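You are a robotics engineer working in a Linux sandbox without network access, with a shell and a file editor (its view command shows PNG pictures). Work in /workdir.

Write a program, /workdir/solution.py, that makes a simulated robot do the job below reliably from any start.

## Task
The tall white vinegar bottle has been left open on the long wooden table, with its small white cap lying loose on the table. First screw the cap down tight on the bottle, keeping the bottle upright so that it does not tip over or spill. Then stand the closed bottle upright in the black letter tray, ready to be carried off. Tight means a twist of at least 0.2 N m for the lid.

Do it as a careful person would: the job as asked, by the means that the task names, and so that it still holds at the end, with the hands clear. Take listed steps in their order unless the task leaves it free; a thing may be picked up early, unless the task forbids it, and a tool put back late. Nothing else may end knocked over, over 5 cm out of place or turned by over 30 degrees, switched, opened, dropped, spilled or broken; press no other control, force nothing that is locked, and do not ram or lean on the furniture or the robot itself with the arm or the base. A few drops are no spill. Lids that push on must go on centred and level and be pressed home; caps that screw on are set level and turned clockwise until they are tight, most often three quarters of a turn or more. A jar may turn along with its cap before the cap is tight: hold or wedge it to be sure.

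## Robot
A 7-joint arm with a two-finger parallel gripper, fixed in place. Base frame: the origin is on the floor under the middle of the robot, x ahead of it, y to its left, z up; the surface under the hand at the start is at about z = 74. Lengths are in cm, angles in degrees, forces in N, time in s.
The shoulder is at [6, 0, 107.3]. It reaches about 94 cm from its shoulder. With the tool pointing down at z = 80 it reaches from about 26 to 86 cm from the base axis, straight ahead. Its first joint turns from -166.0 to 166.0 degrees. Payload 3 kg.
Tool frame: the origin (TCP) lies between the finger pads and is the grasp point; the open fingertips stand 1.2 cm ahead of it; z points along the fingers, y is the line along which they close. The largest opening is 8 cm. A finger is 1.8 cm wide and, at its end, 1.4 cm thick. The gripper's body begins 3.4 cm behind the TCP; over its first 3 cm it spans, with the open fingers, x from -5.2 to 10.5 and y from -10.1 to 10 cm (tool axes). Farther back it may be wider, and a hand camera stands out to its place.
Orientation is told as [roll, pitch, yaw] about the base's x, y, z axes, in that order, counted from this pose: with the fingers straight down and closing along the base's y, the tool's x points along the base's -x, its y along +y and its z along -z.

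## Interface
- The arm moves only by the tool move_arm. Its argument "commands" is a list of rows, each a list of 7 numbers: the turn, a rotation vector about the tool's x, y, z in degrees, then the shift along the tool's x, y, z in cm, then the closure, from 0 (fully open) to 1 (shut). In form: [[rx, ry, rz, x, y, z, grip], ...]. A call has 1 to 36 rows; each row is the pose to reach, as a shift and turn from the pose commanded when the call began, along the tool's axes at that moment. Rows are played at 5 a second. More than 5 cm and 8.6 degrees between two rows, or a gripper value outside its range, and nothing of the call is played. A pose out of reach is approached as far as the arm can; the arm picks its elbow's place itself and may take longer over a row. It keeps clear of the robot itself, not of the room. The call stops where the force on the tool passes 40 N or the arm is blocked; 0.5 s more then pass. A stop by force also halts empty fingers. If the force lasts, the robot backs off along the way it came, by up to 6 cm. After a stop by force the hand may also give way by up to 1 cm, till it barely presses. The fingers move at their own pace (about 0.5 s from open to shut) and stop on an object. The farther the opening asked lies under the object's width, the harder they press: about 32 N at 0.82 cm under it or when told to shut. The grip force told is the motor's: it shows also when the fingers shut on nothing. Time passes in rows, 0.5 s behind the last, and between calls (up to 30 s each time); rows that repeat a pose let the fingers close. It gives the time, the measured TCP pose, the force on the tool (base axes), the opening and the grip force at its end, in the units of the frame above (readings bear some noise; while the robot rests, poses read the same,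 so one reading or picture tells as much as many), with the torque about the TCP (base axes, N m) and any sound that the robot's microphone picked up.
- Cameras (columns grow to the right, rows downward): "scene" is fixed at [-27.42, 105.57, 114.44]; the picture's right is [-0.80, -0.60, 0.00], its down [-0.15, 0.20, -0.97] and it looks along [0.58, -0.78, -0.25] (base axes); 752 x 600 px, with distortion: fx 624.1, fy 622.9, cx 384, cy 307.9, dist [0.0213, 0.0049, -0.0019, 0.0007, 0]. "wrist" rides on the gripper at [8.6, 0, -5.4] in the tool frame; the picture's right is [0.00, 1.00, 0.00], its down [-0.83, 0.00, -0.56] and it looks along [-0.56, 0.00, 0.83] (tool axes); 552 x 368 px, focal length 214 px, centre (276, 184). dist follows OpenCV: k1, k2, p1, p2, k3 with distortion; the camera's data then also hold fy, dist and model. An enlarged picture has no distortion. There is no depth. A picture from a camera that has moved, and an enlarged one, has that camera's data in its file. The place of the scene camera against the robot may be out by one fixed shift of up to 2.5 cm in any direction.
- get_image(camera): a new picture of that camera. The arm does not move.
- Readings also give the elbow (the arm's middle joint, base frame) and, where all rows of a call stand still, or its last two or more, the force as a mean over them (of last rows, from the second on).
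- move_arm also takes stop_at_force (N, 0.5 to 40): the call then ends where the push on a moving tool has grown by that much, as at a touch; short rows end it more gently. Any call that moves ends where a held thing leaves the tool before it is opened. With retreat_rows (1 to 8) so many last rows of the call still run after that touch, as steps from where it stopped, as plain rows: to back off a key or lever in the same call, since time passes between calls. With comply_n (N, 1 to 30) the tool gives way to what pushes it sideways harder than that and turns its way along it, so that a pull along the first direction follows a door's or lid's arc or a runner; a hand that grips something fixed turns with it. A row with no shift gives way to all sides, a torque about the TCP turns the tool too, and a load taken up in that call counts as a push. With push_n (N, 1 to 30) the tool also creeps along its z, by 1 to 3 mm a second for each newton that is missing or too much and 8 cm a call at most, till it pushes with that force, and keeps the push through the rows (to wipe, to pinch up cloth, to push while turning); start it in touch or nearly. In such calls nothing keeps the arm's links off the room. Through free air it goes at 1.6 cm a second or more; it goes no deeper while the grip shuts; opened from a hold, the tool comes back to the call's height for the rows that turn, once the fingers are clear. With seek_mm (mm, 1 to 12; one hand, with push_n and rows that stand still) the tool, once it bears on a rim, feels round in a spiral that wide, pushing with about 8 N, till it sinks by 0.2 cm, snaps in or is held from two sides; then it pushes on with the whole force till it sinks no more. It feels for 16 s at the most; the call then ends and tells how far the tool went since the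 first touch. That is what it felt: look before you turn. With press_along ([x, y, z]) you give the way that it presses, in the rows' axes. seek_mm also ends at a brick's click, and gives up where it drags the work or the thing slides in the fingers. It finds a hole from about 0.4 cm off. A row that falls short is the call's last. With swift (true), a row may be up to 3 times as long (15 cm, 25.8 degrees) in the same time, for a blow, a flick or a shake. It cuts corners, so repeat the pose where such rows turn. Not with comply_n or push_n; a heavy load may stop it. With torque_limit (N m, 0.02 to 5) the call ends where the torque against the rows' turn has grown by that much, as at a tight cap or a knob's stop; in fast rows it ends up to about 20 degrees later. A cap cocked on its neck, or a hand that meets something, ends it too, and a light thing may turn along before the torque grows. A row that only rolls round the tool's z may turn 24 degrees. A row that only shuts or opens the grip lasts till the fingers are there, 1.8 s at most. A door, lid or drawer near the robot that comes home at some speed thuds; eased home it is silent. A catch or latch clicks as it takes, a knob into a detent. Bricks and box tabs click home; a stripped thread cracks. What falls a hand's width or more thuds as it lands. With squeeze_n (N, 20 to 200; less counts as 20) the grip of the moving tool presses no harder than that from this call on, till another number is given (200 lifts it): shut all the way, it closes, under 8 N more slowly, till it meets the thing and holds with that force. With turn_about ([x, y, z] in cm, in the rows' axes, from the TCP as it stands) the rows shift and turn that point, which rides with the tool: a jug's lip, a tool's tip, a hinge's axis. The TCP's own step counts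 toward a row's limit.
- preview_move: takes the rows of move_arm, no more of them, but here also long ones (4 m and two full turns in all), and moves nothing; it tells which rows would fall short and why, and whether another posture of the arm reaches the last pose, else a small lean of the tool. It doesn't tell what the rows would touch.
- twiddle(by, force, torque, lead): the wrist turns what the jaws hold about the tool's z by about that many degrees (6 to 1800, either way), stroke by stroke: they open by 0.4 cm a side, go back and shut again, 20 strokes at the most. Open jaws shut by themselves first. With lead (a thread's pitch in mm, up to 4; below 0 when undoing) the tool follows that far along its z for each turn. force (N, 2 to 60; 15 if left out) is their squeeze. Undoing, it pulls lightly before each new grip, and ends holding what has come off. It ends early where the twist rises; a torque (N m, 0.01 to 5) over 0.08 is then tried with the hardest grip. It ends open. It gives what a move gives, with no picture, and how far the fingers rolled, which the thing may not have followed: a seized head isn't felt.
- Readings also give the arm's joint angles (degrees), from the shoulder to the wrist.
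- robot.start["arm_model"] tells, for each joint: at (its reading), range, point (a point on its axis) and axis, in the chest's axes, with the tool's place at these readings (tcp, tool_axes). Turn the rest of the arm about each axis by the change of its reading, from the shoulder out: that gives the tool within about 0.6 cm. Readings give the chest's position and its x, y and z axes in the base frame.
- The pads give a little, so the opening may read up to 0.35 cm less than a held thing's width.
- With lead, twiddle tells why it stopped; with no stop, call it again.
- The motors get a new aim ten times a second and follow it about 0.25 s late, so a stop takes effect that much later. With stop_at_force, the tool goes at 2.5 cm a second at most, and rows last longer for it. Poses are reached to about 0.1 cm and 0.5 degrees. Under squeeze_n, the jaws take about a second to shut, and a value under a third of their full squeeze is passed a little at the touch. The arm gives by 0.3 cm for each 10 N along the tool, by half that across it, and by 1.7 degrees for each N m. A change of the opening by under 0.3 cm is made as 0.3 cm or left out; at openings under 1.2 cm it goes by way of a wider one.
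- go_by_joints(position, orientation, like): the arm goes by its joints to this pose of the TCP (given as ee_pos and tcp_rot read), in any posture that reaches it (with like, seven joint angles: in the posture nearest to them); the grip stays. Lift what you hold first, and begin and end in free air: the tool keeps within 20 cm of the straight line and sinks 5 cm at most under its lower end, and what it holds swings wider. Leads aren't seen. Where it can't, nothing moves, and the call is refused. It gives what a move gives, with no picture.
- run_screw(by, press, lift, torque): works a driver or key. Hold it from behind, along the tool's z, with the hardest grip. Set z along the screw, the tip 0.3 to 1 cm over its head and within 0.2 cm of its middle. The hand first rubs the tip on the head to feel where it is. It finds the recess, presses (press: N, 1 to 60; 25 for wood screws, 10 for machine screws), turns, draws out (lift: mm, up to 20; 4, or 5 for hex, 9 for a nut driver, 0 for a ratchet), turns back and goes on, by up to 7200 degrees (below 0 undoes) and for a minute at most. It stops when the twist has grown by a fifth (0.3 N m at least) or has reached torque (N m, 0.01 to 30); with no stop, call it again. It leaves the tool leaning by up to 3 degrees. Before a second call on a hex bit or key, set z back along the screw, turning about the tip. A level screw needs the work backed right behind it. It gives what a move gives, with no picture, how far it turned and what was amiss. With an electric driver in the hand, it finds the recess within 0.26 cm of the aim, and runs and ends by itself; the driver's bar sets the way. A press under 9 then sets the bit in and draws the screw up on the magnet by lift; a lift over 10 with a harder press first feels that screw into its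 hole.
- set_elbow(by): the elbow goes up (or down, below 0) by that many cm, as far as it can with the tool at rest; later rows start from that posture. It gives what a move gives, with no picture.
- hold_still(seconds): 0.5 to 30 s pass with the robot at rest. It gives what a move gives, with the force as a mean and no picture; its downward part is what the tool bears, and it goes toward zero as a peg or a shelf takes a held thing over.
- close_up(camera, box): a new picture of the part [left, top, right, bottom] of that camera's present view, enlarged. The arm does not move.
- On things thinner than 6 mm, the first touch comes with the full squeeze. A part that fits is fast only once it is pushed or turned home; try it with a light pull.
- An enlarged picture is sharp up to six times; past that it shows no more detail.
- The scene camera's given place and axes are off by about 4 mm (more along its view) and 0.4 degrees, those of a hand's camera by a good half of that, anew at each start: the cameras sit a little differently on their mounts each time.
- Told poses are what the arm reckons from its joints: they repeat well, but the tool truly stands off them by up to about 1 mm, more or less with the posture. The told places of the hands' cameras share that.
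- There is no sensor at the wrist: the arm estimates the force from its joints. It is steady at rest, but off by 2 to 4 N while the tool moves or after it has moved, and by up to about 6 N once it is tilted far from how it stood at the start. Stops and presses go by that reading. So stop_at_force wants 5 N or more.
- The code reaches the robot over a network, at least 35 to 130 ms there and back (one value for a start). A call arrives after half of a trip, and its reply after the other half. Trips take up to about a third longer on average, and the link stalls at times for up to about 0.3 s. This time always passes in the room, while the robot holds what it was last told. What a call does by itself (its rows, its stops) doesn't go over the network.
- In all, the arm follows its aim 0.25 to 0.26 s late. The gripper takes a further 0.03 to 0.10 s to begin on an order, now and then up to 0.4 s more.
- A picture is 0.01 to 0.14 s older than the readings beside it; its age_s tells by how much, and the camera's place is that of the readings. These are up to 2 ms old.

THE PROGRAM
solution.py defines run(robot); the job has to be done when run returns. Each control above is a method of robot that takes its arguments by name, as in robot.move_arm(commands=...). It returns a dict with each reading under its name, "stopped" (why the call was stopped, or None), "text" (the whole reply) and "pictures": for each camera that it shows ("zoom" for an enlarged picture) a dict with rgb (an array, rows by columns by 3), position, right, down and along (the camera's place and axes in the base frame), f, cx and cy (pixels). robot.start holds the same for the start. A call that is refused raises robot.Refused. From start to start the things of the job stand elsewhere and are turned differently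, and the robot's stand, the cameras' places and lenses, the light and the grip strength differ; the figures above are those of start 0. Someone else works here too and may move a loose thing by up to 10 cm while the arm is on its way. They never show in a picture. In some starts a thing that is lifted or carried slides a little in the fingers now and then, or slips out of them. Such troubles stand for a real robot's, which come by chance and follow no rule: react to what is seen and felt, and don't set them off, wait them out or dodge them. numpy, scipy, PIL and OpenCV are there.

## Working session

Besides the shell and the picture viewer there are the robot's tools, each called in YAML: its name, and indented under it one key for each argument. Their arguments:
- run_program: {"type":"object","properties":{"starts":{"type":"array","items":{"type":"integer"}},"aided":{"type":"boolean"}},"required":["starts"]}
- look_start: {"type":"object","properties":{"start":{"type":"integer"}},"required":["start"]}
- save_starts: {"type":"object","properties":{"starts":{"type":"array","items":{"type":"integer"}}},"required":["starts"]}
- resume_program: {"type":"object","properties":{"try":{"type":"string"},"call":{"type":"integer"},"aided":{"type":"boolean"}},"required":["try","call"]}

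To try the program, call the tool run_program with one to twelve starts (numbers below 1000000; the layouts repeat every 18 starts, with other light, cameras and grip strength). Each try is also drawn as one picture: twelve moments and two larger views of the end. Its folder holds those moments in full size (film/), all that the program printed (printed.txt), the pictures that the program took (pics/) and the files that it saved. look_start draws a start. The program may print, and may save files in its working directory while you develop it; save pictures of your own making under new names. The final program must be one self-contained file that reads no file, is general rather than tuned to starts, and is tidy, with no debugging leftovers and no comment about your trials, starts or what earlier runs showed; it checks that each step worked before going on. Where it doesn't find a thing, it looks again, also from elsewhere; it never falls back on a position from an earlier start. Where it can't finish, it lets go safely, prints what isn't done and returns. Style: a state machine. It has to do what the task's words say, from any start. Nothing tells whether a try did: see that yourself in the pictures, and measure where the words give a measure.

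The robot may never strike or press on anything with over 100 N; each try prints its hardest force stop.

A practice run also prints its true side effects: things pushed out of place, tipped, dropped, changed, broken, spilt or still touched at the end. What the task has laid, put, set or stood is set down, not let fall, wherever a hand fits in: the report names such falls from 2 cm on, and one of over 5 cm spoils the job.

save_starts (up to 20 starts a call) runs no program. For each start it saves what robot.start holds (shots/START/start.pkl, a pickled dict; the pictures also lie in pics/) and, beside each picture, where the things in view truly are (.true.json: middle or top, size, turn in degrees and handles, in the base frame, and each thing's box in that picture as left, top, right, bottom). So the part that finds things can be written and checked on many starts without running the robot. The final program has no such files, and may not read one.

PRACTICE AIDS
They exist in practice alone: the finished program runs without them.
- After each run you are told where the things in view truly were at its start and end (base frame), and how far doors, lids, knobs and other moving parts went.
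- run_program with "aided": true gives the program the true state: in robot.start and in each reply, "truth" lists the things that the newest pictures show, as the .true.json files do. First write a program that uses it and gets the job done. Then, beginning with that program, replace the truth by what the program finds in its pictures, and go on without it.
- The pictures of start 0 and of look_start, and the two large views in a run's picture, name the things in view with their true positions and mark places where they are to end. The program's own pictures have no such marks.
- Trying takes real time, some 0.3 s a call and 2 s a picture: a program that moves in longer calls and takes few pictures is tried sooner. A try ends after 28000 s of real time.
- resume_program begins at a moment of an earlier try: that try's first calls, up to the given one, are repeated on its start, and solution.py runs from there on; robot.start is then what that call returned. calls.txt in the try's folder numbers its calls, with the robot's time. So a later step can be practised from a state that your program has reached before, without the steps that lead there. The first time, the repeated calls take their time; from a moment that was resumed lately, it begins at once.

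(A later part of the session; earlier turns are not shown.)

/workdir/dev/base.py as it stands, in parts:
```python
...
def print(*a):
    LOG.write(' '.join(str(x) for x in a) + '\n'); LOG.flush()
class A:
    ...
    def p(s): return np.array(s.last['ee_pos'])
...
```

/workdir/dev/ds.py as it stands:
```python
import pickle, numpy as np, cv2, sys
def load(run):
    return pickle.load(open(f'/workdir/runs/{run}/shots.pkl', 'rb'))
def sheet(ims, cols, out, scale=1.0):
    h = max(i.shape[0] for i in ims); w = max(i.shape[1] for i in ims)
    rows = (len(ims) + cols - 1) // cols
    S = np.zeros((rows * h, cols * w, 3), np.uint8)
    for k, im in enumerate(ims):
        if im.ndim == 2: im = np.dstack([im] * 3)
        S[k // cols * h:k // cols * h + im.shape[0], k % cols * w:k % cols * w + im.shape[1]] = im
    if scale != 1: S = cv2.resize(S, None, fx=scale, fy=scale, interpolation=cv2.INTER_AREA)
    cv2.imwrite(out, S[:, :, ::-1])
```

View /tmp/c.png

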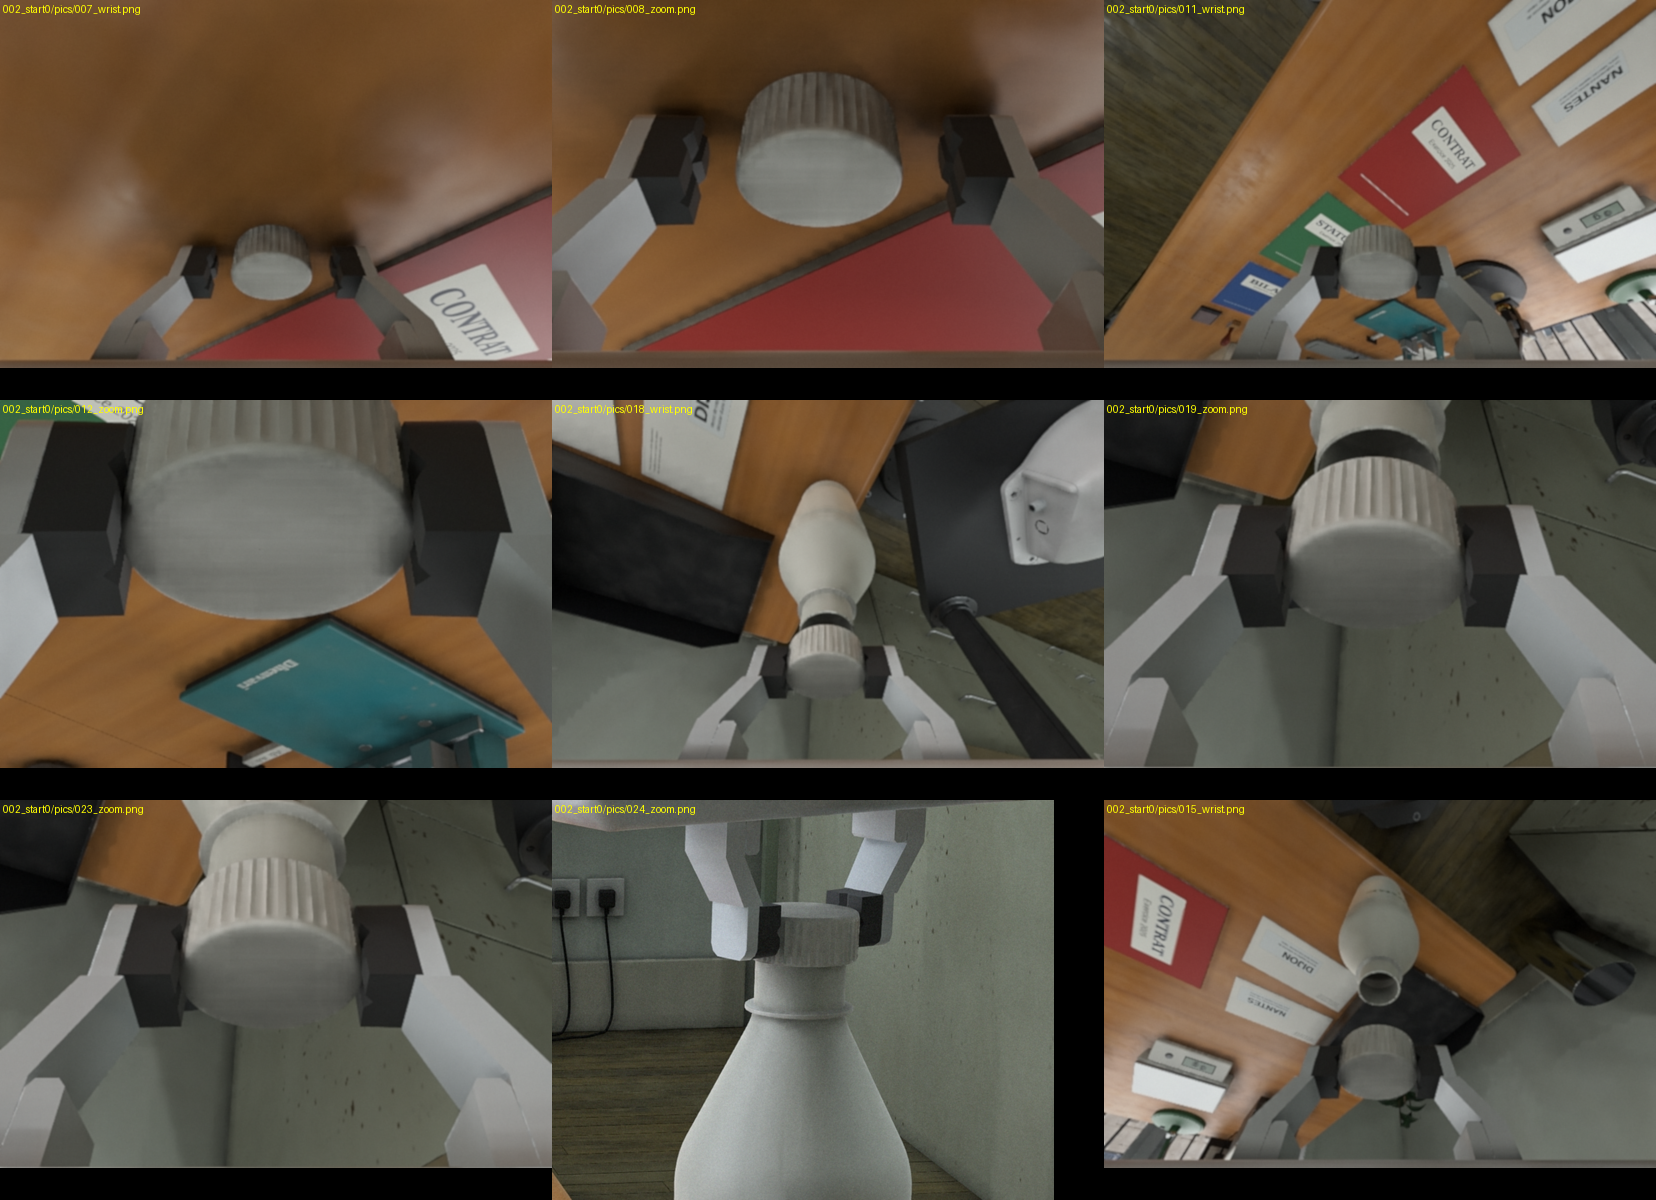

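```bash
cd /workdir/dev && cat > see.py <<'EOF'
"""Screw the loose cap onto the vinegar bottle, then stand the bottle in the letter tray.

A state machine (class Job) does the work; things are found with the hand camera alone.
Lengths are in cm, angles in degrees, forces in N and twists in N m.
"""
import cv2
import numpy as np
from scipy import ndimage, optimize
from scipy.spatial.transform import Rotation

# The robot.
SHOULDER = np.array([6.0, 0.0])
FINGERS_DOWN = np.diag([-1.0, 1.0, -1.0])
UP = np.array([0.0, 0.0, 1.0])
FULL_OPENING = 8.0
FINGERTIP = 1.2

# The things. Profiles list (height, radius).
TABLE_Z = 74.0
BOTTLE_HEIGHT = 25.3
BOTTLE_RADIUS = 4.0
NECK_RADIUS = 1.52
MOUTH_RADIUS = 1.38
CAP_RADIUS = 1.8
CAP_HEIGHT = 1.6
CAPPED_HEIGHT = 25.65
BODY_PROFILE = [(0.0, 3.6), (0.6, 4.0), (17.3, 4.0), (18.5, 3.75), (23.0, 1.55)]
OPEN_PROFILE = BODY_PROFILE + [(BOTTLE_HEIGHT, NECK_RADIUS)]
CAPPED_PROFILE = BODY_PROFILE + [(24.0, NECK_RADIUS), (24.1, CAP_RADIUS), (CAPPED_HEIGHT, CAP_RADIUS)]
TRAY_HALF = np.array([12.8, 17.0])
TRAY_WALL = 6.0
TRAY_LIP = 2.4
TRAY_BEVEL = 7.0


# ---------------------------------------------------------------- geometry

def heading(angle):
    """Level unit vector(s) at that angle from the base's x."""
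    angle = np.radians(angle)
    return np.stack([np.cos(angle), np.sin(angle)], -1)


def bearing(xy):
    """Direction of a place, seen from the shoulder."""
    return float(np.degrees(np.arctan2(xy[1] - SHOULDER[1], xy[0] - SHOULDER[0])))


def reach(xy):
    return np.linalg.norm(np.asarray(xy)[..., :2] - SHOULDER, axis=-1)


def at_height(xy, z):
    xy = np.asarray(xy, float)[..., :2]
    return np.concatenate([xy, np.broadcast_to(z, xy.shape[:-1])[..., None]], -1)


def tool_axes(yaw, lean=0.0):
    """Fingers down; a lean above 0 swings them toward the camera's side."""
    return (Rotation.from_euler('z', yaw, degrees=True).as_matrix() @ FINGERS_DOWN
            @ Rotation.from_euler('y', lean, degrees=True).as_matrix())


def square_grid(centre, half, step):
    ticks = np.arange(-half, half + step / 2, step)
    return np.stack(np.meshgrid(centre[0] + ticks, centre[1] + ticks), -1)


def distance_to_segment(points, start, end):
    span = end - start
    along = np.clip((points - start) @ span / max(span @ span, 1e-9), 0, 1)
    return np.linalg.norm(points - start - along[..., None] * span, axis=-1)


def peaks(score, floor, spacing, count):
    """Indices of the highest local maxima."""
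    found = np.argwhere((score == ndimage.maximum_filter(score, spacing)) & (score > floor))
    return sorted(map(tuple, found), key=lambda index: -score[index])[:count]


# ---------------------------------------------------------------- seeing

def camera_pose(picture):
    axes = np.column_stack([picture[name] for name in ('right', 'down', 'along')])
    return np.array(picture['position'], float), axes


def remount(pose, mount):
    """A told camera pose, corrected by a shift and a turn along the camera's own axes."""
    position, axes = pose
    return position + axes @ mount[:3], axes @ Rotation.from_rotvec(mount[3:], degrees=True).as_matrix()


class View:
    """One picture of the hand camera, with its geometry."""

    def __init__(self, picture, mount):
        self.rgb = np.asarray(picture['rgb'], np.float32)
        self.focal = picture['f']
        self.middle = np.array([picture['cx'], picture['cy']])
        self.told = camera_pose(picture)
        self.position, self.axes = remount(self.told, mount)
        high, low = self.rgb.max(2), self.rgb.min(2)
        self.white_level = np.percentile(high, 85)
        self.bright = high / self.white_level
        self.pale = (1.5 * low - 0.5 * high) / self.white_level
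        self.clear = np.ones(high.shape, np.float32)

    def project(self, points):
        local = (points - self.position) @ self.axes
        return self.middle + self.focal * local[..., :2] / np.maximum(local[..., 2:], 0.1)

    def sample(self, image, points):
        """The image's values where those points appear; 0 outside the picture."""
        pixels = np.clip(self.project(points) - 0.5, -9, 9999).astype(np.float32)
        grid = pixels if pixels.ndim == 3 else pixels.reshape(-1, 1, 2)
        return cv2.remap(image, grid, None, cv2.INTER_LINEAR).reshape(pixels.shape[:-1] + image.shape[2:])

    def sees(self, points):
        return self.sample(self.clear, points) > 0.99

    def hide(self, points):
        """Leave out the part of the picture that a convex thing covers."""
        pixels = np.clip(self.project(np.reshape(points, (-1, 3))), -2000, 2000).astype(np.int32)
        cv2.fillConvexPoly(self.clear, cv2.convexHull(pixels), 0.0)

    def hide_fingers(self, position, axes, opening):
        for side in (-1, 1):
            corners = [(x, side * (opening / 2 + y), z) for x in (-1.4, 1.4)
                       for y, z in ((-0.4, 1.6), (1.9, 1.6), (3.2, -3.0), (-0.4, -3.0), (3.2, -4.0), (0, -4.0))]
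            self.hide(position + np.array(corners) @ axes.T)
        self.clear[int(0.94 * len(self.clear)):] = 0

    def hide_bottle(self, foot):
        heights, radii = np.array(CAPPED_PROFILE).T
        rings = foot[:2] + (radii[:, None, None] + 1.0) * heading(np.arange(0, 360, 20))
        self.hide(at_height(rings, foot[2] + heights[:, None]))


def find_circles(view, image, centre, half, z, radius, count):
    """Places and scores (up to 1) of level circles at height z that are brighter inside."""
    step = radius / 7
    grid = at_height(square_grid(centre, half + 2 * radius, step), z)
    plan = cv2.GaussianBlur(view.sample(image, grid), (0, 0), 0.8)
    seen = cv2.erode(view.sees(grid).astype(np.float32), np.ones((5, 5)))
    slope_y, slope_x = np.gradient(plan)
    weight = seen / (np.hypot(slope_x, slope_y) + 0.012)
    offsets = square_grid((0, 0), 9, 1)
    span = np.linalg.norm(offsets, axis=-1)
    ring = np.exp(-0.5 * ((span - 7) / 0.6) ** 2)
    inward = -offsets * (ring / ring.sum() / np.maximum(span, 1))[..., None]
    score = (cv2.filter2D(slope_x * weight, -1, inward[..., 0]) + cv2.filter2D(slope_y * weight, -1, inward[..., 1]))
    score[np.linalg.norm(grid[..., :2] - centre[:2], axis=-1) > half] = 0
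    return [(grid[index][:2], float(score[index])) for index in peaks(score, 0.2, 7, count)]


def trace_circle(view, image, centre, z, radius, slack):
    """Fit a level circle that is brighter inside; returns its centre, radius and edge points."""
    rays = heading(np.arange(0, 360, 4))
    for width in (slack, slack / 2):
        spans = radius + np.linspace(-width, width, 41)
        points = at_height(centre + spans[None, :, None] * rays[:, None], z)
        fall = -ndimage.gaussian_filter1d(view.sample(image, points), 0.6 / width, axis=1, order=1)
        best = fall.argmax(1)
        near = np.abs(np.arange(41) - best[:, None]) <= 0.8 / width
        mass = np.maximum(fall, 1e-9) ** 2 * near
        edge = centre + (mass @ spans / mass.sum(1))[:, None] * rays
        fit = optimize.least_squares(lambda c: np.linalg.norm(edge - c[:2], axis=1) - c[2],
                                     [*centre, radius], loss='cauchy', f_scale=0.015)
        centre, radius = fit.x[:2], fit.x[2]
    return centre, radius, at_height(edge[np.abs(fit.fun) < 0.04], z)


def bottle_likeness(view, xy, floor, profile):
    """How well an upright pale bottle at xy explains the picture, from 0 to 1."""
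    levels = np.linspace(0, profile[-1][0], 40)
    radii = np.interp(levels, *np.array(profile).T)
    scale = (view.position[2] - floor) / (view.position[2] - floor - levels)
    centres = view.position[:2] + (xy - view.position[:2]) * scale[:, None]
    normals = np.tile(heading(np.arange(0, 360, 6)), (len(levels), 1))
    level = np.repeat(np.arange(len(levels)), 60)
    points = centres[level] + (radii * scale)[level, None] * normals
    outline = (np.linalg.norm(points[:, None] - centres, axis=-1) - radii * scale).min(1) > -0.03
    points, normals = points[outline], normals[outline]
    gap = 0.45 * scale[level[outline], None] * normals
    inner, outer = at_height(points - gap, floor), at_height(points + gap, floor)
    seen = view.sees(inner) & view.sees(outer)
    if seen.mean() < 0.5:
        return 0.0
    contrast = np.linalg.norm(view.sample(view.rgb, inner) - view.sample(view.rgb, outer), axis=-1) / view.white_level
    paleness = np.clip(view.sample(view.pale, inner) / 0.25, 0, 1)
    core = at_height(centres[levels < 20], floor)
    body = np.clip(view.sample(view.pale, core) / 0.25, 0, 1) + ~view.sees(core)
    hidden = np.linalg.norm(core[:, :2] - centres[-1], axis=1) < radii[-1] * scale[-1] + 0.5
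    return float((np.clip(contrast / 0.2, 0, 1) * paleness)[seen].mean() * np.clip(body + hidden, 0, 1).mean())


def spot_bottle(view, centre, half, floor, capped):
    """The likeliest place of the upright bottle near centre, and its score."""
    if capped:
        tops = find_circles(view, view.pale, centre, half, floor + CAPPED_HEIGHT, CAP_RADIUS, 20)
    else:
        tops = find_circles(view, -view.pale, centre, half, floor + BOTTLE_HEIGHT, MOUTH_RADIUS, 20)
    profile = CAPPED_PROFILE if capped else OPEN_PROFILE
    return max(((xy, np.sqrt(score) * bottle_likeness(view, xy, floor, profile)) for xy, score in tops),
               key=lambda found: found[1], default=(None, 0.0))


def spot_cap(view, centre, half, floor):
    """The likeliest place of the loose cap near centre, and its score."""
    top = floor + CAP_HEIGHT
    disc = square_grid((0, 0), 0.9, 0.3).reshape(-1, 2)
    best = (None, 0.0)
    for xy, score in find_circles(view, view.pale, centre, half, top, CAP_RADIUS, 12):
        face = view.sample(view.pale, at_height(xy + disc, top))
        around = view.sample(view.pale, at_height(xy + 3.2 * heading(np.arange(0, 360, 15)), floor))
        score *= np.clip(face.min() / 0.4, 0, 1) * np.clip(0.7 + face.min() - np.median(around), 0, 1)
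        if score > best[1]:
            best = (xy, float(score))
    return best


def tray_corners(xy, angle, floor):
    """The tray's corners in space; angle is the way from its open front to its back."""
    across, along = TRAY_HALF
    side = [(-along, 0), (-along, TRAY_LIP), (TRAY_BEVEL - along, TRAY_WALL), (along, TRAY_WALL), (along, 0)]
    return np.array([[*(xy + s * across * heading(angle + 90) + d * heading(angle)), floor + h]
                     for s in (-1, 1) for d, h in side])


def tray_likeness(view, darkness, xy, angle, floor, gap):
    """How well the outline of a dark tray in that place matches the picture, from 0 to 1."""
    corners = tray_corners(xy, angle, floor) - view.position
    shadow = view.position[:2] + corners[:, :2] * (floor - view.position[2]) / corners[:, 2:]
    hull = cv2.convexHull(shadow.astype(np.float32))[:, 0].astype(float)
    sides = np.roll(hull, -1, 0) - hull
    lengths = np.linalg.norm(sides, axis=1)
    marks = np.linspace(0, lengths.sum(), 120, endpoint=False)
    side = np.searchsorted(lengths.cumsum(), marks, side='right')
    tangents = sides[side] / lengths[side, None]
    points = hull[side] + (marks - (lengths.cumsum() - lengths)[side])[:, None] * tangents
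    outward = gap * tangents[:, ::-1] * (1, -1)
    inner, outer = at_height(points - outward, floor), at_height(points + outward, floor)
    seen = view.sees(inner) & view.sees(outer)
    step = np.clip(view.sample(darkness, inner) - view.sample(darkness, outer), 0, 1)
    return float((step * seen).sum() / max(seen.sum(), 0.6 * len(seen)))


def spot_tray(view, centre, half, floor):
    """The likeliest place (xy, angle) of the tray near centre, and its score."""
    darkness = np.clip((0.6 - view.bright) / 0.35, 0, 1)
    grid = at_height(square_grid(centre, half + 25, 1.0), floor + TRAY_WALL / 2)
    seen = view.sees(grid).astype(np.float32)
    plan = view.sample(darkness, grid) * seen
    offsets = square_grid((0, 0), 25, 1)
    allowed = (np.linalg.norm(grid[..., :2] - centre[:2], axis=-1) <= half) & (reach(grid) > 35)

    def mean_over(region):
        kernel = (region / region.sum()).astype(np.float32)
        cover = cv2.filter2D(seen, -1, kernel, borderType=cv2.BORDER_CONSTANT)
        return cv2.filter2D(plan, -1, kernel, borderType=cv2.BORDER_CONSTANT) / np.maximum(cover, 0.01), cover

    rough = []
    for angle in range(0, 180, 6):
        margin = (np.abs(offsets @ heading([angle + 90, angle]).T) - TRAY_HALF).max(-1)
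        inside, cover = mean_over(margin < 0)
        outside, _ = mean_over((margin > 1) & (margin < 4))
        score = (inside ** 2 - outside) * allowed * (cover > 0.5)
        index = np.unravel_index(score.argmax(), score.shape)
        rough.append((score[index], grid[index][:2], angle))
    fill, xy, angle = max(rough, key=lambda found: found[0])
    if fill < 0.25:
        return None, 0.0
    fits = []
    for pose in (np.array([*xy, angle]), np.array([*xy, angle - 180])):
        for gap in (2.0, 0.6):
            blurred = cv2.GaussianBlur(darkness, (0, 0), 2 * gap)
            simplex = pose + np.vstack([np.zeros(3), np.diag([gap, gap, 2 * gap])])
            fit = optimize.minimize(lambda p: -tray_likeness(view, blurred, p[:2], p[2], floor, gap), pose,
                                    method='Nelder-Mead', options=dict(initial_simplex=simplex, xatol=0.05))
            pose = fit.x
        fits.append((pose, -fit.fun))
    return max(fits, key=lambda found: found[1])
EOF
cat > t1.py <<'EOF'
from ds import *; from see import *; import time
np.set_printoptions(precision=2,suppress=True)
def truth_of(shots):
    T={}
    for x in shots:
        for t in x['truth'] or []: T[t['name']]=t
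    return T
for s in range(1,13):
    shots=load(f'007_start{s}')
    T={}
    for x in shots:
        for t in x['truth'] or []: T[t['name']]=t
        if x['tag'] not in ('over25','over65','near','tray'): continue
        v=View(x['pic'],np.zeros(6)); v.hide_fingers(x['p'],x['R'],8)
        t0=time.time()
        b,bs=spot_bottle(v,x['p'][:2],55,74,False); t1=time.time()
        c,cs=spot_cap(v,x['p'][:2],55,74); t2=time.time()
        tr,ts=spot_tray(v,x['p'][:2],60,74); t3=time.time()
        def err(p,n):
            if p is None: return '   --   '
            if n not in T: return f'{p}'
            return f"{np.linalg.norm(p[:2]-T[n]['centre'][:2]):6.2f}"
        ta = f"{(tr[2]-90-T['outgoing tray']['yaw']+180)%360-180:6.1f}" if tr is not None else ''
        print(f"{s:2d} {x['tag']:7s} bottle {bs:.2f} {err(b,'white vinegar bottle')} | cap {cs:.2f} {err(c,'lid')} | tray {ts:.2f} {err(tr,'outgoing tray')} {ta} | {t1-t0:.2f} {t2-t1:.2f} {t3-t2:.2f}")
EOF
python t1.py
```

```text
 1 over25  bottle 0.82   0.69 | cap 0.95 [43.06 25.36] | tray 0.83   0.83   -0.2 | 0.18 0.04 0.29
 1 over65  bottle 0.85   0.55 | cap 0.95 [42.82 25.22] | tray 0.62   0.71    0.1 | 0.15 0.04 0.28
 1 near    bottle 0.92   0.63 | cap 0.96   0.39 | tray 0.46   6.28  -90.5 | 0.14 0.04 0.28
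 1 tray    bottle 0.39  21.77 | cap 0.68  14.09 | tray 0.57   0.62    0.4 | 0.13 0.04 0.27
 2 over25  bottle 0.90   0.26 | cap 0.96 [46.66 28.32] | tray 0.45  51.51  -92.0 | 0.14 0.04 0.28
 2 over65  bottle 0.66   0.89 | cap 0.93 [46.68 28.56] | tray 0.47   0.28   -0.4 | 0.13 0.04 0.30
 2 near    bottle 0.62   1.01 | cap 0.64  18.00 | tray 0.41   6.09  -89.6 | 0.13 0.04 0.29
 2 tray    bottle 0.37  45.92 | cap 0.67  18.27 | tray 0.56   0.23   -0.3 | 0.13 0.04 0.27
 3 over25  bottle 0.63   1.45 | cap 0.95 [53.88 21.17] | tray 0.50   0.59   -0.4 | 0.13 0.04 0.30
 3 over65  bottle 0.93   0.09 | cap 0.95 [53.86 21.4 ] | tray 0.43   0.33   -0.0 | 0.13 0.04 0.30
 3 near    bottle 0.50   1.02 | cap 0.96 [53.84 21.24] | tray 0.42   5.34  -90.0 | 0.13 0.04 0.32
 3 tray    bottle 0.43  40.17 | cap 0.61  49.75 | tray 0.51   0.31   -0.0 | 0.13 0.04 0.27
 4 over25  bottle 0.91   0.51 | cap 0.96 [43.34 17.86] | tray 0.66   0.42    0.1 | 0.14 0.04 0.30
 4 over65  bottle 0.77   0.99 | cap 0.85 [43.38 17.81] | tray 0.45   0.54   -0.0 | 0.13 0.04 0.28
 4 near    bottle 0.67   0.55 | cap 0.96   0.34 | tray 0.55   0.43   -1.0 | 0.13 0.04 0.31
 4 tray    bottle 0.29  30.68 | cap 0.65  53.90 | tray 0.56   0.27    0.2 | 0.14 0.04 0.28
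 5 over25  bottle 0.69   0.92 | cap 0.96 [50.22 17.91] | tray 0.68   0.27   -0.5 | 0.14 0.04 0.29
 5 over65  bottle 0.51   3.75 | cap 0.96 [49.87 17.7 ] | tray 0.51   0.88    0.1 | 0.13 0.04 0.30
 5 near    bottle 0.61   0.67 | cap 0.96   0.01 | tray 0.00    --     | 0.13 0.04 0.20
 5 tray    bottle 0.37  48.16 | cap 0.65  10.94 | tray 0.53   0.30   -0.1 | 0.13 0.04 0.27
 6 over25  bottle 0.87   0.08 | cap 0.96   0.25 | tray 0.44  51.81  -90.2 | 0.14 0.04 0.31
 6 over65  bottle 0.54   1.90 | cap 0.96   0.36 | tray 0.41   0.14   -0.6 | 0.13 0.04 0.29
 6 near    bottle 0.62   0.68 | cap 0.95   0.20 | tray 0.40   5.81  -90.8 | 0.14 0.04 0.29
 6 tray    bottle 0.40  69.60 | cap 0.64  19.18 | tray 0.51   0.27    0.0 | 0.13 0.04 0.27
 7 over25  bottle 0.36  35.28 | cap 0.96 [53.85 20.81] | tray 0.24  58.24   97.5 | 0.14 0.04 0.29
 7 over65  bottle 0.60   1.99 | cap 0.96 [53.82 20.97] | tray 0.40   0.22    0.9 | 0.13 0.04 0.28
 7 near    bottle 0.46   1.02 | cap 0.67  40.04 | tray 0.00    --     | 0.13 0.04 0.19
 7 tray    bottle 0.34  38.76 | cap 0.66  24.88 | tray 0.52   0.28   -0.2 | 0.13 0.04 0.27
 8 over25  bottle 0.88   0.54 | cap 0.96 [47.14 28.4 ] | tray 0.43  50.22  -90.2 | 0.12 0.04 0.28
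 8 over65  bottle 0.67   0.35 | cap 0.96 [46.93 28.55] | tray 0.42   0.65   -0.3 | 0.13 0.04 0.29
 8 near    bottle 0.77   0.37 | cap 0.96   0.18 | tray 0.41   5.50  -90.8 | 0.13 0.04 0.27
 8 tray    bottle 0.32  23.85 | cap 0.65  18.65 | tray 0.68   0.35   -0.6 | 0.13 0.04 0.29
 9 over25  bottle 0.13  26.00 | cap 0.95 [43.27 24.57] | tray 0.78   0.34    0.0 | 0.13 0.04 0.28
 9 over65  bottle 0.94   0.31 | cap 0.95 [43.16 24.99] | tray 0.61   0.03    0.1 | 0.12 0.04 0.28
 9 near    bottle 0.60   0.60 | cap 0.95 [43.44 25.03] | tray 0.58   0.11    0.1 | 0.14 0.04 0.27
 9 tray    bottle 0.35  63.63 | cap 0.65  12.88 | tray 0.56   0.18    0.3 | 0.14 0.04 0.27
10 over25  bottle 0.86   0.25 | cap 0.64 [59.   35.84] | tray 0.73   0.23   -0.3 | 0.13 0.04 0.27
10 over65  bottle 0.63   0.98 | cap 0.95 [50.12 24.76] | tray 0.41   5.63  -89.8 | 0.13 0.04 0.31
10 near    bottle 0.68   0.78 | cap 0.63  34.22 | tray 0.67   0.30    0.1 | 0.13 0.04 0.28
10 tray    bottle 0.38  40.19 | cap 0.62  54.02 | tray 0.56   0.11    0.0 | 0.13 0.04 0.27
11 over25  bottle 0.72   0.56 | cap 0.96 [53.77 21.2 ] | tray 0.69   0.62    0.5 | 0.13 0.04 0.28
11 over65  bottle 0.92   0.15 | cap 0.96 [53.94 20.79] | tray 0.50   1.02    0.8 | 0.13 0.04 0.29
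11 near    bottle 0.76   1.00 | cap 0.96 [53.83 20.81] | tray 0.63   0.35   -0.1 | 0.13 0.04 0.28
11 tray    bottle 0.40  36.59 | cap 0.66  14.16 | tray 0.58   0.19    0.2 | 0.15 0.04 0.29
12 over25  bottle 0.20   3.18 | cap 0.96   0.21 | tray 0.44  51.84  -89.9 | 0.14 0.04 0.30
12 over65  bottle 0.64   0.83 | cap 0.96   0.30 | tray 0.42   0.20    0.1 | 0.15 0.05 0.29
12 near    bottle 0.46  35.56 | cap 0.96   0.14 | tray 0.69   0.21   -0.3 | 0.14 0.04 0.30
12 tray    bottle 0.40  31.68 | cap 0.66  19.41 | tray 0.48   0.18    0.2 | 0.13 0.04 0.27
```

```bash
cd /workdir/dev && cat > t2.py <<'EOF'
from ds import *; from see import *
np.set_printoptions(precision=2,suppress=True)
for s in range(1,13):
    shots=load(f'007_start{s}')
    T={}
    for x in shots:
        for t in x['truth'] or []: T[t['name']]=t
    x=[x for x in shots if x['tag']=='over25'][0]; v=View(x['pic'],np.zeros(6))
    out=f'{s:2d} wl {v.white_level:.0f} '
    def st(v,P):
        P=P.reshape(-1,3); m=v.sees(P); c=v.sample(v.rgb,P)[m]; b=v.sample(v.bright,P)[m]; p=v.sample(v.pale,P)[m]
        return f"{np.median(c,0).round().astype(int)} b{np.percentile(b,[10,90])} p{np.percentile(p,[10,90])}"
    out+=' floor '+st(v,at_height(square_grid((40,-25),10,1),74))
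    out+=' wood '+st(v,at_height(square_grid((62,6),3,1),74))
    x=[x for x in shots if x['tag']=='tray'][0]; v=View(x['pic'],np.zeros(6))
    out+=' tray '+st(v,at_height(square_grid(T['outgoing tray']['centre'],9,1),74))
    print(out)
EOF
python t2.py
```

```text
 1 wl 145  floor [81 71 47] b[0.5  0.62] p[0.16 0.25] wood [141  92  45] b[0.93 1.  ] p[-0.04  0.01] tray [35 35 33] b[0.18 0.24] p[0.17 0.23]
 2 wl 140  floor [76 66 45] b[0.48 0.61] p[0.16 0.26] wood [145  96  46] b[0.98 1.07] p[-0.04 -0.01] tray [39 38 36] b[0.19 0.27] p[0.16 0.26]
 3 wl 156  floor [82 74 53] b[0.47 0.58] p[0.21 0.28] wood [159 105  55] b[0.99 1.05] p[-0.01  0.04] tray [44 44 43] b[0.19 0.32] p[0.18 0.31]
 4 wl 173  floor [89 82 62] b[0.44 0.57] p[0.22 0.34] wood [167 113  61] b[0.92 1.  ] p[-0.    0.07] tray [47 48 45] b[0.19 0.33] p[0.18 0.31]
 5 wl 183  floor [89 78 52] b[0.41 0.55] p[0.13 0.23] wood [176 118  61] b[0.93 1.  ] p[-0.01  0.32] tray [42 43 42] b[0.19 0.3 ] p[0.18 0.27]
 6 wl 165  floor [84 67 45] b[0.43 0.56] p[0.11 0.2 ] wood [171 105  51] b[0.98 1.07] p[-0.07 -0.03] tray [42 39 37] b[0.2  0.29] p[0.16 0.26]
 7 wl 161  floor [82 80 63] b[0.44 0.57] p[0.29 0.38] wood [155 112  62] b[0.93 1.  ] p[0.07 0.13] tray [40 43 46] b[0.21 0.35] p[0.17 0.28]
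 8 wl 167  floor [86 72 48] b[0.46 0.57] p[0.13 0.21] wood [173 113  57] b[0.98 1.07] p[-0.03  0.01] tray [45 43 43] b[0.19 0.32] p[0.18 0.31]
 9 wl 187  floor [103  80  51] b[0.48 0.61] p[0.08 0.17] wood [182 107  50] b[0.93 1.  ] p[-0.11 -0.06] tray [41 35 32] b[0.19 0.25] p[0.12 0.18]
10 wl 163  floor [89 80 58] b[0.48 0.6 ] p[0.21 0.31] wood [168 112  58] b[0.98 1.06] p[-0.01  0.04] tray [39 38 38] b[0.19 0.28] p[0.17 0.27]
11 wl 151  floor [79 74 59] b[0.45 0.59] p[0.26 0.37] wood [155 105  57] b[0.99 1.05] p[0.03 0.09] tray [40 40 40] b[0.2  0.31] p[0.18 0.3 ]
12 wl 141  floor [71 63 43] b[0.43 0.56] p[0.15 0.25] wood [143  98  51] b[0.96 1.05] p[-0.01  0.04] tray [35 36 36] b[0.19 0.29] p[0.17 0.25]
```

```bash
cd /workdir/dev && python - <<'EOF'
import re
s=open('see.py').read()
a=s.index('def bottle_likeness'); b=s.index('def spot_cap')
s=s[:a]+'''def fit_bottle(view, whiteness, xy, floor, profile, half):
    """Match the outline of an upright bottle within half of xy; returns its place and a score up to 1."""
    levels = np.linspace(0, profile[-1][0], 40)
    radii = np.interp(levels, *np.array(profile).T)
    scale = (view.position[2] - floor) / (view.position[2] - floor - levels)
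    centres = view.position[:2] + (xy - view.position[:2]) * scale[:, None]
    normals = np.tile(heading(np.arange(0, 360, 6)), (len(levels), 1))
    level = np.repeat(np.arange(len(levels)), 60)
    shadow = centres[level] + (radii * scale)[level, None] * normals
    outline = (np.linalg.norm(shadow[:, None] - centres, axis=-1) - radii * scale).min(1) > -0.03
    normals, level = normals[outline], level[outline]
    places = square_grid(xy, half, half / 6).reshape(-1, 1, 2)
    inner, outer = (at_height(places + (radii[level, None] + gap) * normals, floor + levels[level])
                    for gap in (-0.3, 0.3))
    seen = view.sees(inner) & view.sees(outer)
    contrast = np.linalg.norm(view.sample(view.rgb, inner) - view.sample(view.rgb, outer), axis=-1) / view.white_level
    white = np.maximum(view.sample(whiteness, inner), levels[level] > BODY_PROFILE[-1][0])
    score = (np.tanh(contrast / 0.15) * white * seen).sum(1) / np.maximum(seen.sum(1), 0.8 * len(level))
    return places[score.argmax(), 0], float(score.max())


def spot_bottle(view, centre, half, floor, capped):
    """The likeliest place of the upright bottle near centre, and its score."""
    whiteness = np.clip((view.pale - 0.15) / 0.2, 0, 1)
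    step = 0.5
    grid = square_grid(centre, half + 6, step)
    span = np.linalg.norm(square_grid((0, 0), 6, step), axis=-1)
    filled, framed = [], []
    for level, radius in ((2, 4.0), (7, 4.0), (12, 4.0), (17, 4.0), (20, 3.0)):
        points = at_height(grid, floor + level)
        plan = np.where(view.sees(points), view.sample(whiteness, points), 0.5)
        for means, region in ((filled, span < radius - 0.5), (framed, np.abs(span - radius - 1) < 0.6)):
            means.append(cv2.filter2D(plan, -1, region / region.sum()))
    score = np.mean(filled, 0) * np.min(filled, 0) * (1 - 0.8 * np.mean(framed, 0))
    score[np.linalg.norm(grid - centre[:2], axis=-1) > half] = 0
    profile = CAPPED_PROFILE if capped else OPEN_PROFILE
    fits = [fit_bottle(view, whiteness, grid[index], floor, profile, 2.4) for index in peaks(score, 0.1, 7, 15)]
    if not fits:
        return None, 0.0
    return fit_bottle(view, whiteness, max(fits, key=lambda found: found[1])[0], floor, profile, 0.6)


'''+s[b:]
a=s.index('def tray_likeness')
s=s[:a]+'''def tray_likeness(view, shade, xy, angle, floor, gap):
    """How well the outline of a black tray in that place matches the picture, from 0 to 1."""
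    corners = tray_corners(xy, angle, floor) - view.position
    shadow = view.position[:2] + corners[:, :2] * (floor - view.position[2]) / corners[:, 2:]
    hull = cv2.convexHull(shadow.astype(np.float32))[:, 0].astype(float)
    sides = np.roll(hull, -1, 0) - hull
    lengths = np.linalg.norm(sides, axis=1)
    marks = np.linspace(0, lengths.sum(), 120, endpoint=False)
    side = np.searchsorted(lengths.cumsum(), marks, side='right')
    tangents = sides[side] / lengths[side, None]
    points = hull[side] + (marks - (lengths.cumsum() - lengths)[side])[:, None] * tangents
    outward = gap * tangents[:, ::-1] * (1, -1)
    inner, outer = at_height(points - outward, floor), at_height(points + outward, floor)
    seen = view.sees(inner) & view.sees(outer)
    inside, outside = view.sample(shade, inner) + 0.02, view.sample(shade, outer) + 0.02
    step = np.tanh(np.maximum(outside / inside - 1, 0) / 0.6) * np.clip((0.65 - inside) / 0.2, 0, 1)
    return float((step * seen).sum() / max(seen.sum(), 0.75 * len(seen)))


def spot_tray(view, centre, half, floor):
    """The likeliest place (x, y, angle) of the tray near centre, and its score."""
    grid = at_height(square_grid(centre, half + 25, 1.0), floor + TRAY_WALL / 2)
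    seen = view.sees(grid).astype(np.float32)
    black = view.sample(np.clip((0.48 - view.bright) / 0.15, 0, 1), grid) * seen
    offsets = square_grid((0, 0), 25, 1)
    allowed = (np.linalg.norm(grid[..., :2] - centre[:2], axis=-1) <= half) & (reach(grid) > 40)

    def mean_over(region):
        kernel = (region / region.sum()).astype(np.float32)
        cover = cv2.filter2D(seen, -1, kernel, borderType=cv2.BORDER_CONSTANT)
        return cv2.filter2D(black, -1, kernel, borderType=cv2.BORDER_CONSTANT) / np.maximum(cover, 0.01), cover

    def rough_fit(angle):
        margin = (np.abs(offsets @ heading([angle + 90, angle]).T) - TRAY_HALF).max(-1)
        inside, cover = mean_over(margin < 0)
        outside, _ = mean_over((margin > 1) & (margin < 4))
        score = (inside ** 2 - outside) * allowed * (cover > 0.5)
        index = np.unravel_index(score.argmax(), score.shape)
        return np.array([*grid[index][:2], angle]), score[index]

    def fine_fit(pose):
        for gap in (2.0, 0.7):
            shade = cv2.GaussianBlur(view.bright, (0, 0), 1.2 * gap)
            simplex = pose + np.vstack([np.zeros(3), np.diag([gap, gap, 2 * gap])])
            fit = optimize.minimize(lambda p: -tray_likeness(view, shade, p[:2], p[2], floor, gap), pose,
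                                    method='Nelder-Mead', options=dict(initial_simplex=simplex, xatol=0.1, fatol=0.01))
            pose = fit.x
        return pose, -fit.fun

    first, fill = max(map(rough_fit, range(0, 180, 6)), key=lambda found: found[1])
    if fill < 0.25:
        return None, 0.0
    guesses = [pose + (0, 0, turn) for pose in (first, rough_fit(first[2] + 90)[0]) for turn in (0, -180)]
    return max(map(fine_fit, guesses), key=lambda found: found[1])
'''
open('see.py','w').write(s)
EOF
python t1.py
```

```text
 1 over25  bottle 0.96   0.49 | cap 0.95 [43.06 25.36] | tray 0.82   0.86   -0.9 | 0.30 0.06 0.32
 1 over65  bottle 0.98   0.42 | cap 0.95 [42.82 25.22] | tray 0.78   0.54    0.3 | 0.24 0.04 0.33
 1 near    bottle 1.00   0.45 | cap 0.96   0.39 | tray 0.99   0.70    0.0 | 0.28 0.04 0.34
 1 tray    bottle 0.57  54.40 | cap 0.68  14.09 | tray 0.97   0.37   -0.3 | 0.28 0.05 0.36
 2 over25  bottle 0.99   0.25 | cap 0.96 [46.66 28.32] | tray 0.48  50.98  -92.0 | 0.25 0.04 0.36
 2 over65  bottle 0.97   0.14 | cap 0.93 [46.68 28.56] | tray 0.54   0.17   -1.2 | 0.24 0.04 0.36
 2 near    bottle 0.99   0.20 | cap 0.64  18.00 | tray 0.72   0.44   -1.2 | 0.31 0.04 0.32
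 2 tray    bottle 0.52  37.93 | cap 0.67  18.27 | tray 0.97   0.18   -0.9 | 0.28 0.04 0.33
 3 over25  bottle 1.00   0.31 | cap 0.95 [53.88 21.17] | tray 0.89   0.95   -0.8 | 0.26 0.05 0.35
 3 over65  bottle 0.98   0.15 | cap 0.95 [53.86 21.4 ] | tray 0.64   0.26   -1.0 | 0.24 0.04 0.34
 3 near    bottle 0.99   0.09 | cap 0.96 [53.84 21.24] | tray 0.84   0.44    0.2 | 0.31 0.04 0.34
 3 tray    bottle 0.50  41.83 | cap 0.61  49.75 | tray 0.92   0.29   -0.4 | 0.28 0.04 0.32
 4 over25  bottle 1.00   0.34 | cap 0.96 [43.34 17.86] | tray 0.83   0.55   -0.5 | 0.24 0.05 0.35
 4 over65  bottle 0.99   0.28 | cap 0.85 [43.38 17.81] | tray 0.63   0.75  178.7 | 0.25 0.04 0.35
 4 near    bottle 1.00   0.20 | cap 0.96   0.34 | tray 0.67   0.79   -1.4 | 0.29 0.04 0.35
 4 tray    bottle 0.64  29.22 | cap 0.65  53.90 | tray 0.92   0.21   -1.0 | 0.26 0.04 0.33
 5 over25  bottle 0.99   0.20 | cap 0.96 [50.22 17.91] | tray 0.99   0.30   -0.2 | 0.23 0.04 0.33
 5 over65  bottle 0.98   0.44 | cap 0.96 [49.87 17.7 ] | tray 0.88   1.06    0.2 | 0.24 0.04 0.34
 5 near    bottle 0.99   0.34 | cap 0.96   0.01 | tray 0.00    --     | 0.29 0.04 0.20
 5 tray    bottle 0.54  46.20 | cap 0.65  10.94 | tray 0.95   0.24   -0.1 | 0.28 0.04 0.33
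 6 over25  bottle 0.99   0.40 | cap 0.96   0.25 | tray 0.82   0.38    0.4 | 0.25 0.04 0.38
 6 over65  bottle 0.99   0.27 | cap 0.96   0.36 | tray 0.55   0.10   -0.6 | 0.25 0.05 0.34
 6 near    bottle 0.95   0.42 | cap 0.95   0.20 | tray 0.73   0.33   -0.4 | 0.31 0.04 0.35
 6 tray    bottle 0.53  41.33 | cap 0.64  19.18 | tray 0.94   0.23   -0.7 | 0.27 0.04 0.33
 7 over25  bottle 0.98   0.55 | cap 0.96 [53.85 20.81] | tray 0.84   1.79   -1.2 | 0.25 0.05 0.37
 7 over65  bottle 0.98   0.57 | cap 0.96 [53.82 20.97] | tray 0.56   0.55 -179.3 | 0.27 0.04 0.35
 7 near    bottle 0.99   0.24 | cap 0.67  40.04 | tray 0.00    --     | 0.31 0.05 0.20
 7 tray    bottle 0.61  44.86 | cap 0.66  24.88 | tray 0.92   0.65   -0.4 | 0.30 0.04 0.35
 8 over25  bottle 0.98   0.49 | cap 0.96 [47.14 28.4 ] | tray 0.90   0.72   -0.2 | 0.27 0.05 0.37
 8 over65  bottle 0.85   0.50 | cap 0.96 [46.93 28.55] | tray 0.57   0.85    0.2 | 0.28 0.05 0.38
 8 near    bottle 0.92   0.51 | cap 0.96   0.18 | tray 0.98   0.90   -0.9 | 0.30 0.04 0.34
 8 tray    bottle 0.56  25.54 | cap 0.65  18.65 | tray 1.00   0.54   -0.8 | 0.27 0.04 0.33
 9 over25  bottle 0.99   0.32 | cap 0.95 [43.27 24.57] | tray 0.82   0.62    0.1 | 0.25 0.04 0.34
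 9 over65  bottle 0.99   0.05 | cap 0.95 [43.16 24.99] | tray 0.86   0.20    0.6 | 0.25 0.04 0.36
 9 near    bottle 0.99   0.38 | cap 0.95 [43.44 25.03] | tray 0.88   0.21   -1.0 | 0.31 0.05 0.35
 9 tray    bottle 0.52  22.93 | cap 0.65  12.88 | tray 0.94   0.30    0.1 | 0.27 0.04 0.32
10 over25  bottle 0.99   0.18 | cap 0.64 [59.   35.84] | tray 0.90   0.19    0.3 | 0.24 0.04 0.33
10 over65  bottle 0.98   0.19 | cap 0.95 [50.12 24.76] | tray 0.79   0.33   -0.4 | 0.25 0.04 0.37
10 near    bottle 1.00   0.16 | cap 0.63  34.22 | tray 0.64   0.38    0.5 | 0.30 0.04 0.35
10 tray    bottle 0.58  40.49 | cap 0.62  54.02 | tray 0.95   0.43   -0.1 | 0.28 0.04 0.33
11 over25  bottle 1.00   0.45 | cap 0.96 [53.77 21.2 ] | tray 0.98   0.12   -0.6 | 0.24 0.04 0.35
11 over65  bottle 0.99   0.21 | cap 0.96 [53.94 20.79] | tray 0.82   0.17   -0.1 | 0.23 0.04 0.33
11 near    bottle 0.99   0.24 | cap 0.96 [53.83 20.81] | tray 0.94   0.19    0.1 | 0.29 0.04 0.32
11 tray    bottle 0.55  25.63 | cap 0.66  14.16 | tray 0.99   0.47   -0.5 | 0.27 0.04 0.32
12 over25  bottle 1.00   0.10 | cap 0.96   0.21 | tray 0.47  51.06  -90.1 | 0.25 0.04 0.38
12 over65  bottle 0.97   0.05 | cap 0.96   0.30 | tray 0.48   0.18   -0.5 | 0.24 0.04 0.35
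12 near    bottle 1.00   0.10 | cap 0.96   0.14 | tray 0.98   0.37   -0.4 | 0.29 0.04 0.33
12 tray    bottle 0.59  22.40 | cap 0.66  19.41 | tray 0.94   0.21   -0.5 | 0.27 0.04 0.32
```

```bash
cd /workdir/dev && cat >> see.py <<'EOF'


def find_mouth(view, guess, slack):
    """The open mouth near guess (x, y, z): its centre and edge points, or None."""
    for xy, _ in find_circles(view, -view.bright, guess, slack, guess[2], MOUTH_RADIUS, 3):
        xy, radius, edge = trace_circle(view, -view.bright, xy, guess[2], MOUTH_RADIUS, 0.16)
        if len(edge) > 55 and abs(radius - MOUTH_RADIUS) < 0.12:
            return at_height(xy, guess[2]), edge
    return None


def calibrate(sightings, mouth):
    """The camera's mount error and the mouth's place, from edge points seen in several poses."""
    def misfit(x):
        errors = []
        for view, edge in sightings:
            position, axes = remount(view.told, x[:6])
            rays = (edge - view.position) @ view.axes @ axes.T
            hits = position + rays * (x[8] - position[2]) / rays[:, 2:]
            errors.append((np.linalg.norm(hits[:, :2] - x[6:8], axis=1) - x[9]) / (0.01 * np.sqrt(len(edge))))
        return np.concatenate(errors + [x[:3] / 0.25, x[3:6] / 0.25, [(x[8] - mouth[2]) / 0.5]])

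    fit = optimize.least_squares(misfit, [0, 0, 0, 0, 0, 0, *mouth, MOUTH_RADIUS])
    return fit.x[:6], fit.x[6:9], fit.x[9], fit.cost
EOF
cat > t3.py <<'EOF'
from ds import *; from see import *
np.set_printoptions(precision=3,suppress=True,linewidth=200)
ims=[]
for s in range(1,13):
    shots=load(f'007_start{s}')
    T={}
    sight=[]; per=[]
    for x in shots:
        for t in x['truth'] or []: T[t['name']]=t
        if x['tag']!='mouth': continue
        b=np.array(T['white vinegar bottle']['centre']); g=at_height(b,99.3)
        v=View(x['pic'],np.zeros(6))
        r=find_mouth(v,g,1.5)
        im=x['pic']['rgb'].copy()
        if r is None: print(s,'fail'); ims.append(im); continue
        sight.append((v,r[1])); per.append((len(r[1]),round(np.linalg.norm(r[1][:,:2]-r[0][:2],axis=1).mean(),3)))
        for u in v.project(r[1]): cv2.circle(im,(int(u[0]),int(u[1])),1,(255,0,0),-1)
        ims.append(im)
    m,c,r,cost=calibrate(sight,g)
    m2,c2,r2,cost2=calibrate(sight[:4],g)
    print(s,m,c-g,round(r,3),round(cost,1),'| 4 views',m2[:3],c2-g, round(r2,3),[p[0] for p in per])
    res=[]
    for v,e in sight:
        v2=View(dict(rgb=v.rgb,f=v.focal,cx=v.middle[0],cy=v.middle[1],position=v.told[0],right=v.told[1][:,0],down=v.told[1][:,1],along=v.told[1][:,2]),m)
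        res.append((find_mouth(v2,c,0.5)[0]-c)[:2])
    print('    ',np.array(res).ravel())
sheet(ims[:20],5,'/tmp/m.png',0.65)
EOF
python t3.py
```

```text
1 [-0.464 -0.25   0.266  0.529  0.118 -0.253] [ 0.05  -0.089 -0.25 ] 1.376 122.0 | 4 views [-0.408 -0.075  0.029] [ 0.051 -0.083  0.061] 1.375 [90, 90, 68, 90, 56]Traceback (most recent call last):
  File "/workdir/dev/t3.py", line 25, in <module>
    res.append((find_mouth(v2,c,0.5)[0]-c)[:2])
                ~~~~~~~~~~~~~~~~~~~~^^^
TypeError: 'NoneType' object is not subscriptable
```

```bash
cd /workdir/dev && sed -i 's/res.append((find_mouth(v2,c,0.5)\[0\]-c)\[:2\])/q=find_mouth(v2,c,0.5); res.append((q[0]-c)[:2] if q else [9,9])/' t3.py && python t3.py
```

```text
1 [-0.464 -0.25   0.266  0.529  0.118 -0.253] [ 0.05  -0.089 -0.25 ] 1.376 122.0 | 4 views [-0.408 -0.075  0.029] [ 0.051 -0.083  0.061] 1.375 [90, 90, 68, 90, 56]
     [ 0.008  0.013  0.071  0.125  9.     9.     0.099  0.248  0.036 -0.096]
2 [-0.258  0.483 -0.026  0.109  0.626 -0.323] [0.081 0.222 0.39 ] 1.362 107.9 | 4 views [-0.157  0.359  0.243] [0.09  0.229 0.137] 1.352 [90, 90, 80, 61, 86]
     [ 0.021 -0.018  0.033 -0.079 -0.102  0.076  0.075  0.005 -0.052 -0.021]
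3 [-0.297  2.172  0.92   3.984  2.536 -2.4  ] [-0.133  0.477  1.404] 1.18 1383.3 | 4 views [0.068 1.74  1.075] [-0.08   0.562  0.822] 1.212 [78, 90, 89, 56, 90]
     [ 0.295  0.139  9.     9.    -0.088 -0.171  0.137  0.459 -0.135 -0.129]
4 fail
4 [-0.204 -0.101 -0.228  0.033 -0.028  0.063] [ 0.018  0.009 -0.03 ] 1.37 2.7 | 4 views [-0.204 -0.101 -0.228] [ 0.018  0.009 -0.03 ] 1.37 [90, 90, 82, 77]
     [ 0.004  0.    -0.005  0.002 -0.008 -0.002  0.002  0.003]
5 [-0.281  0.348 -0.278  0.047  0.584 -0.359] [0.128 0.001 0.46 ] 1.356 66.1 | 4 views [-0.177  0.182  0.053] [0.137 0.004 0.123] 1.347 [90, 90, 90, 67, 78]
     [ 0.014 -0.022 -0.018 -0.059 -0.017  0.097  9.     9.    -0.049  0.004]
6 [-0.301  0.786  0.1    1.774  1.64  -1.742] [-0.118  0.459  0.194] 1.375 568.0 | 4 views [0.014 0.344 0.745] [-0.077  0.484 -0.616] 1.375 [90, 62, 90, 60, 80]
     [ 0.095  0.     0.085 -0.008 -0.209 -0.152  9.     9.    -0.157 -0.059]
7 [-0.006  0.1   -0.288 -0.023  0.197 -0.002] [-0.012  0.008 -0.064] 1.37 3.4 | 4 views [ 0.011 -0.025 -0.061] [-0.01   0.008 -0.311] 1.368 [90, 90, 84, 90, 86]
     [ 0.004 -0.007 -0.007  0.012  0.012 -0.007 -0.006 -0.    -0.012  0.001]
8 [-0.086 -0.455  0.483  0.231  0.544 -0.889] [ 0.024  0.066 -0.463] 1.395 37.3 | 4 views [ 0.077 -0.134 -0.013] [0.034 0.081 0.162] 1.391 [83, 89, 89, 90, 67]
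     [-0.023 -0.028 -0.024 -0.025  0.091 -0.233  0.216  0.124 -0.026 -0.054]
9 [-0.05   0.183  0.226  0.272 -0.064  0.041] [0.223 0.043 0.188] 1.349 30.8 | 4 views [-0.054  0.221  0.142] [0.223 0.043 0.272] 1.353 [88, 77, 58, 62, 58]
     [-0.003  0.009 -0.024 -0.012  0.049  0.013  9.     9.    -0.012  0.027]
10 [-0.509  1.996  0.264  2.26   1.945 -1.072] [0.359 0.196 1.834] 1.23 766.8 | 4 views [-0.297  1.101  1.467] [0.395 0.212 0.279] 1.23 [90, 90, 90, 68, 85]
     [ 9.     9.    -0.173 -0.28  -0.22   0.025  0.054  0.177  0.011 -0.023]
11 [-0.044  0.043  0.705 -0.113  0.075 -0.465] [-0.033 -0.041  0.103] 1.352 54.5 | 4 views [0.018 0.235 0.424] [-0.029 -0.034  0.459] 1.346 [88, 69, 82, 62, 81]
     [ 0.029  0.011 -0.01   0.055 -0.041 -0.012  0.264  0.032 -0.019 -0.018]
12 [-0.159  0.198  0.106 -0.051  0.529 -0.21 ] [0.02  0.105 0.155] 1.357 71.0 | 4 views [-0.081  0.159  0.222] [0.023 0.114 0.061] 1.351 [84, 81, 90, 67, 85]
     [ 0.014 -0.012  0.036 -0.032 -0.074  0.028  0.122  0.046 -0.024 -0.024]
```

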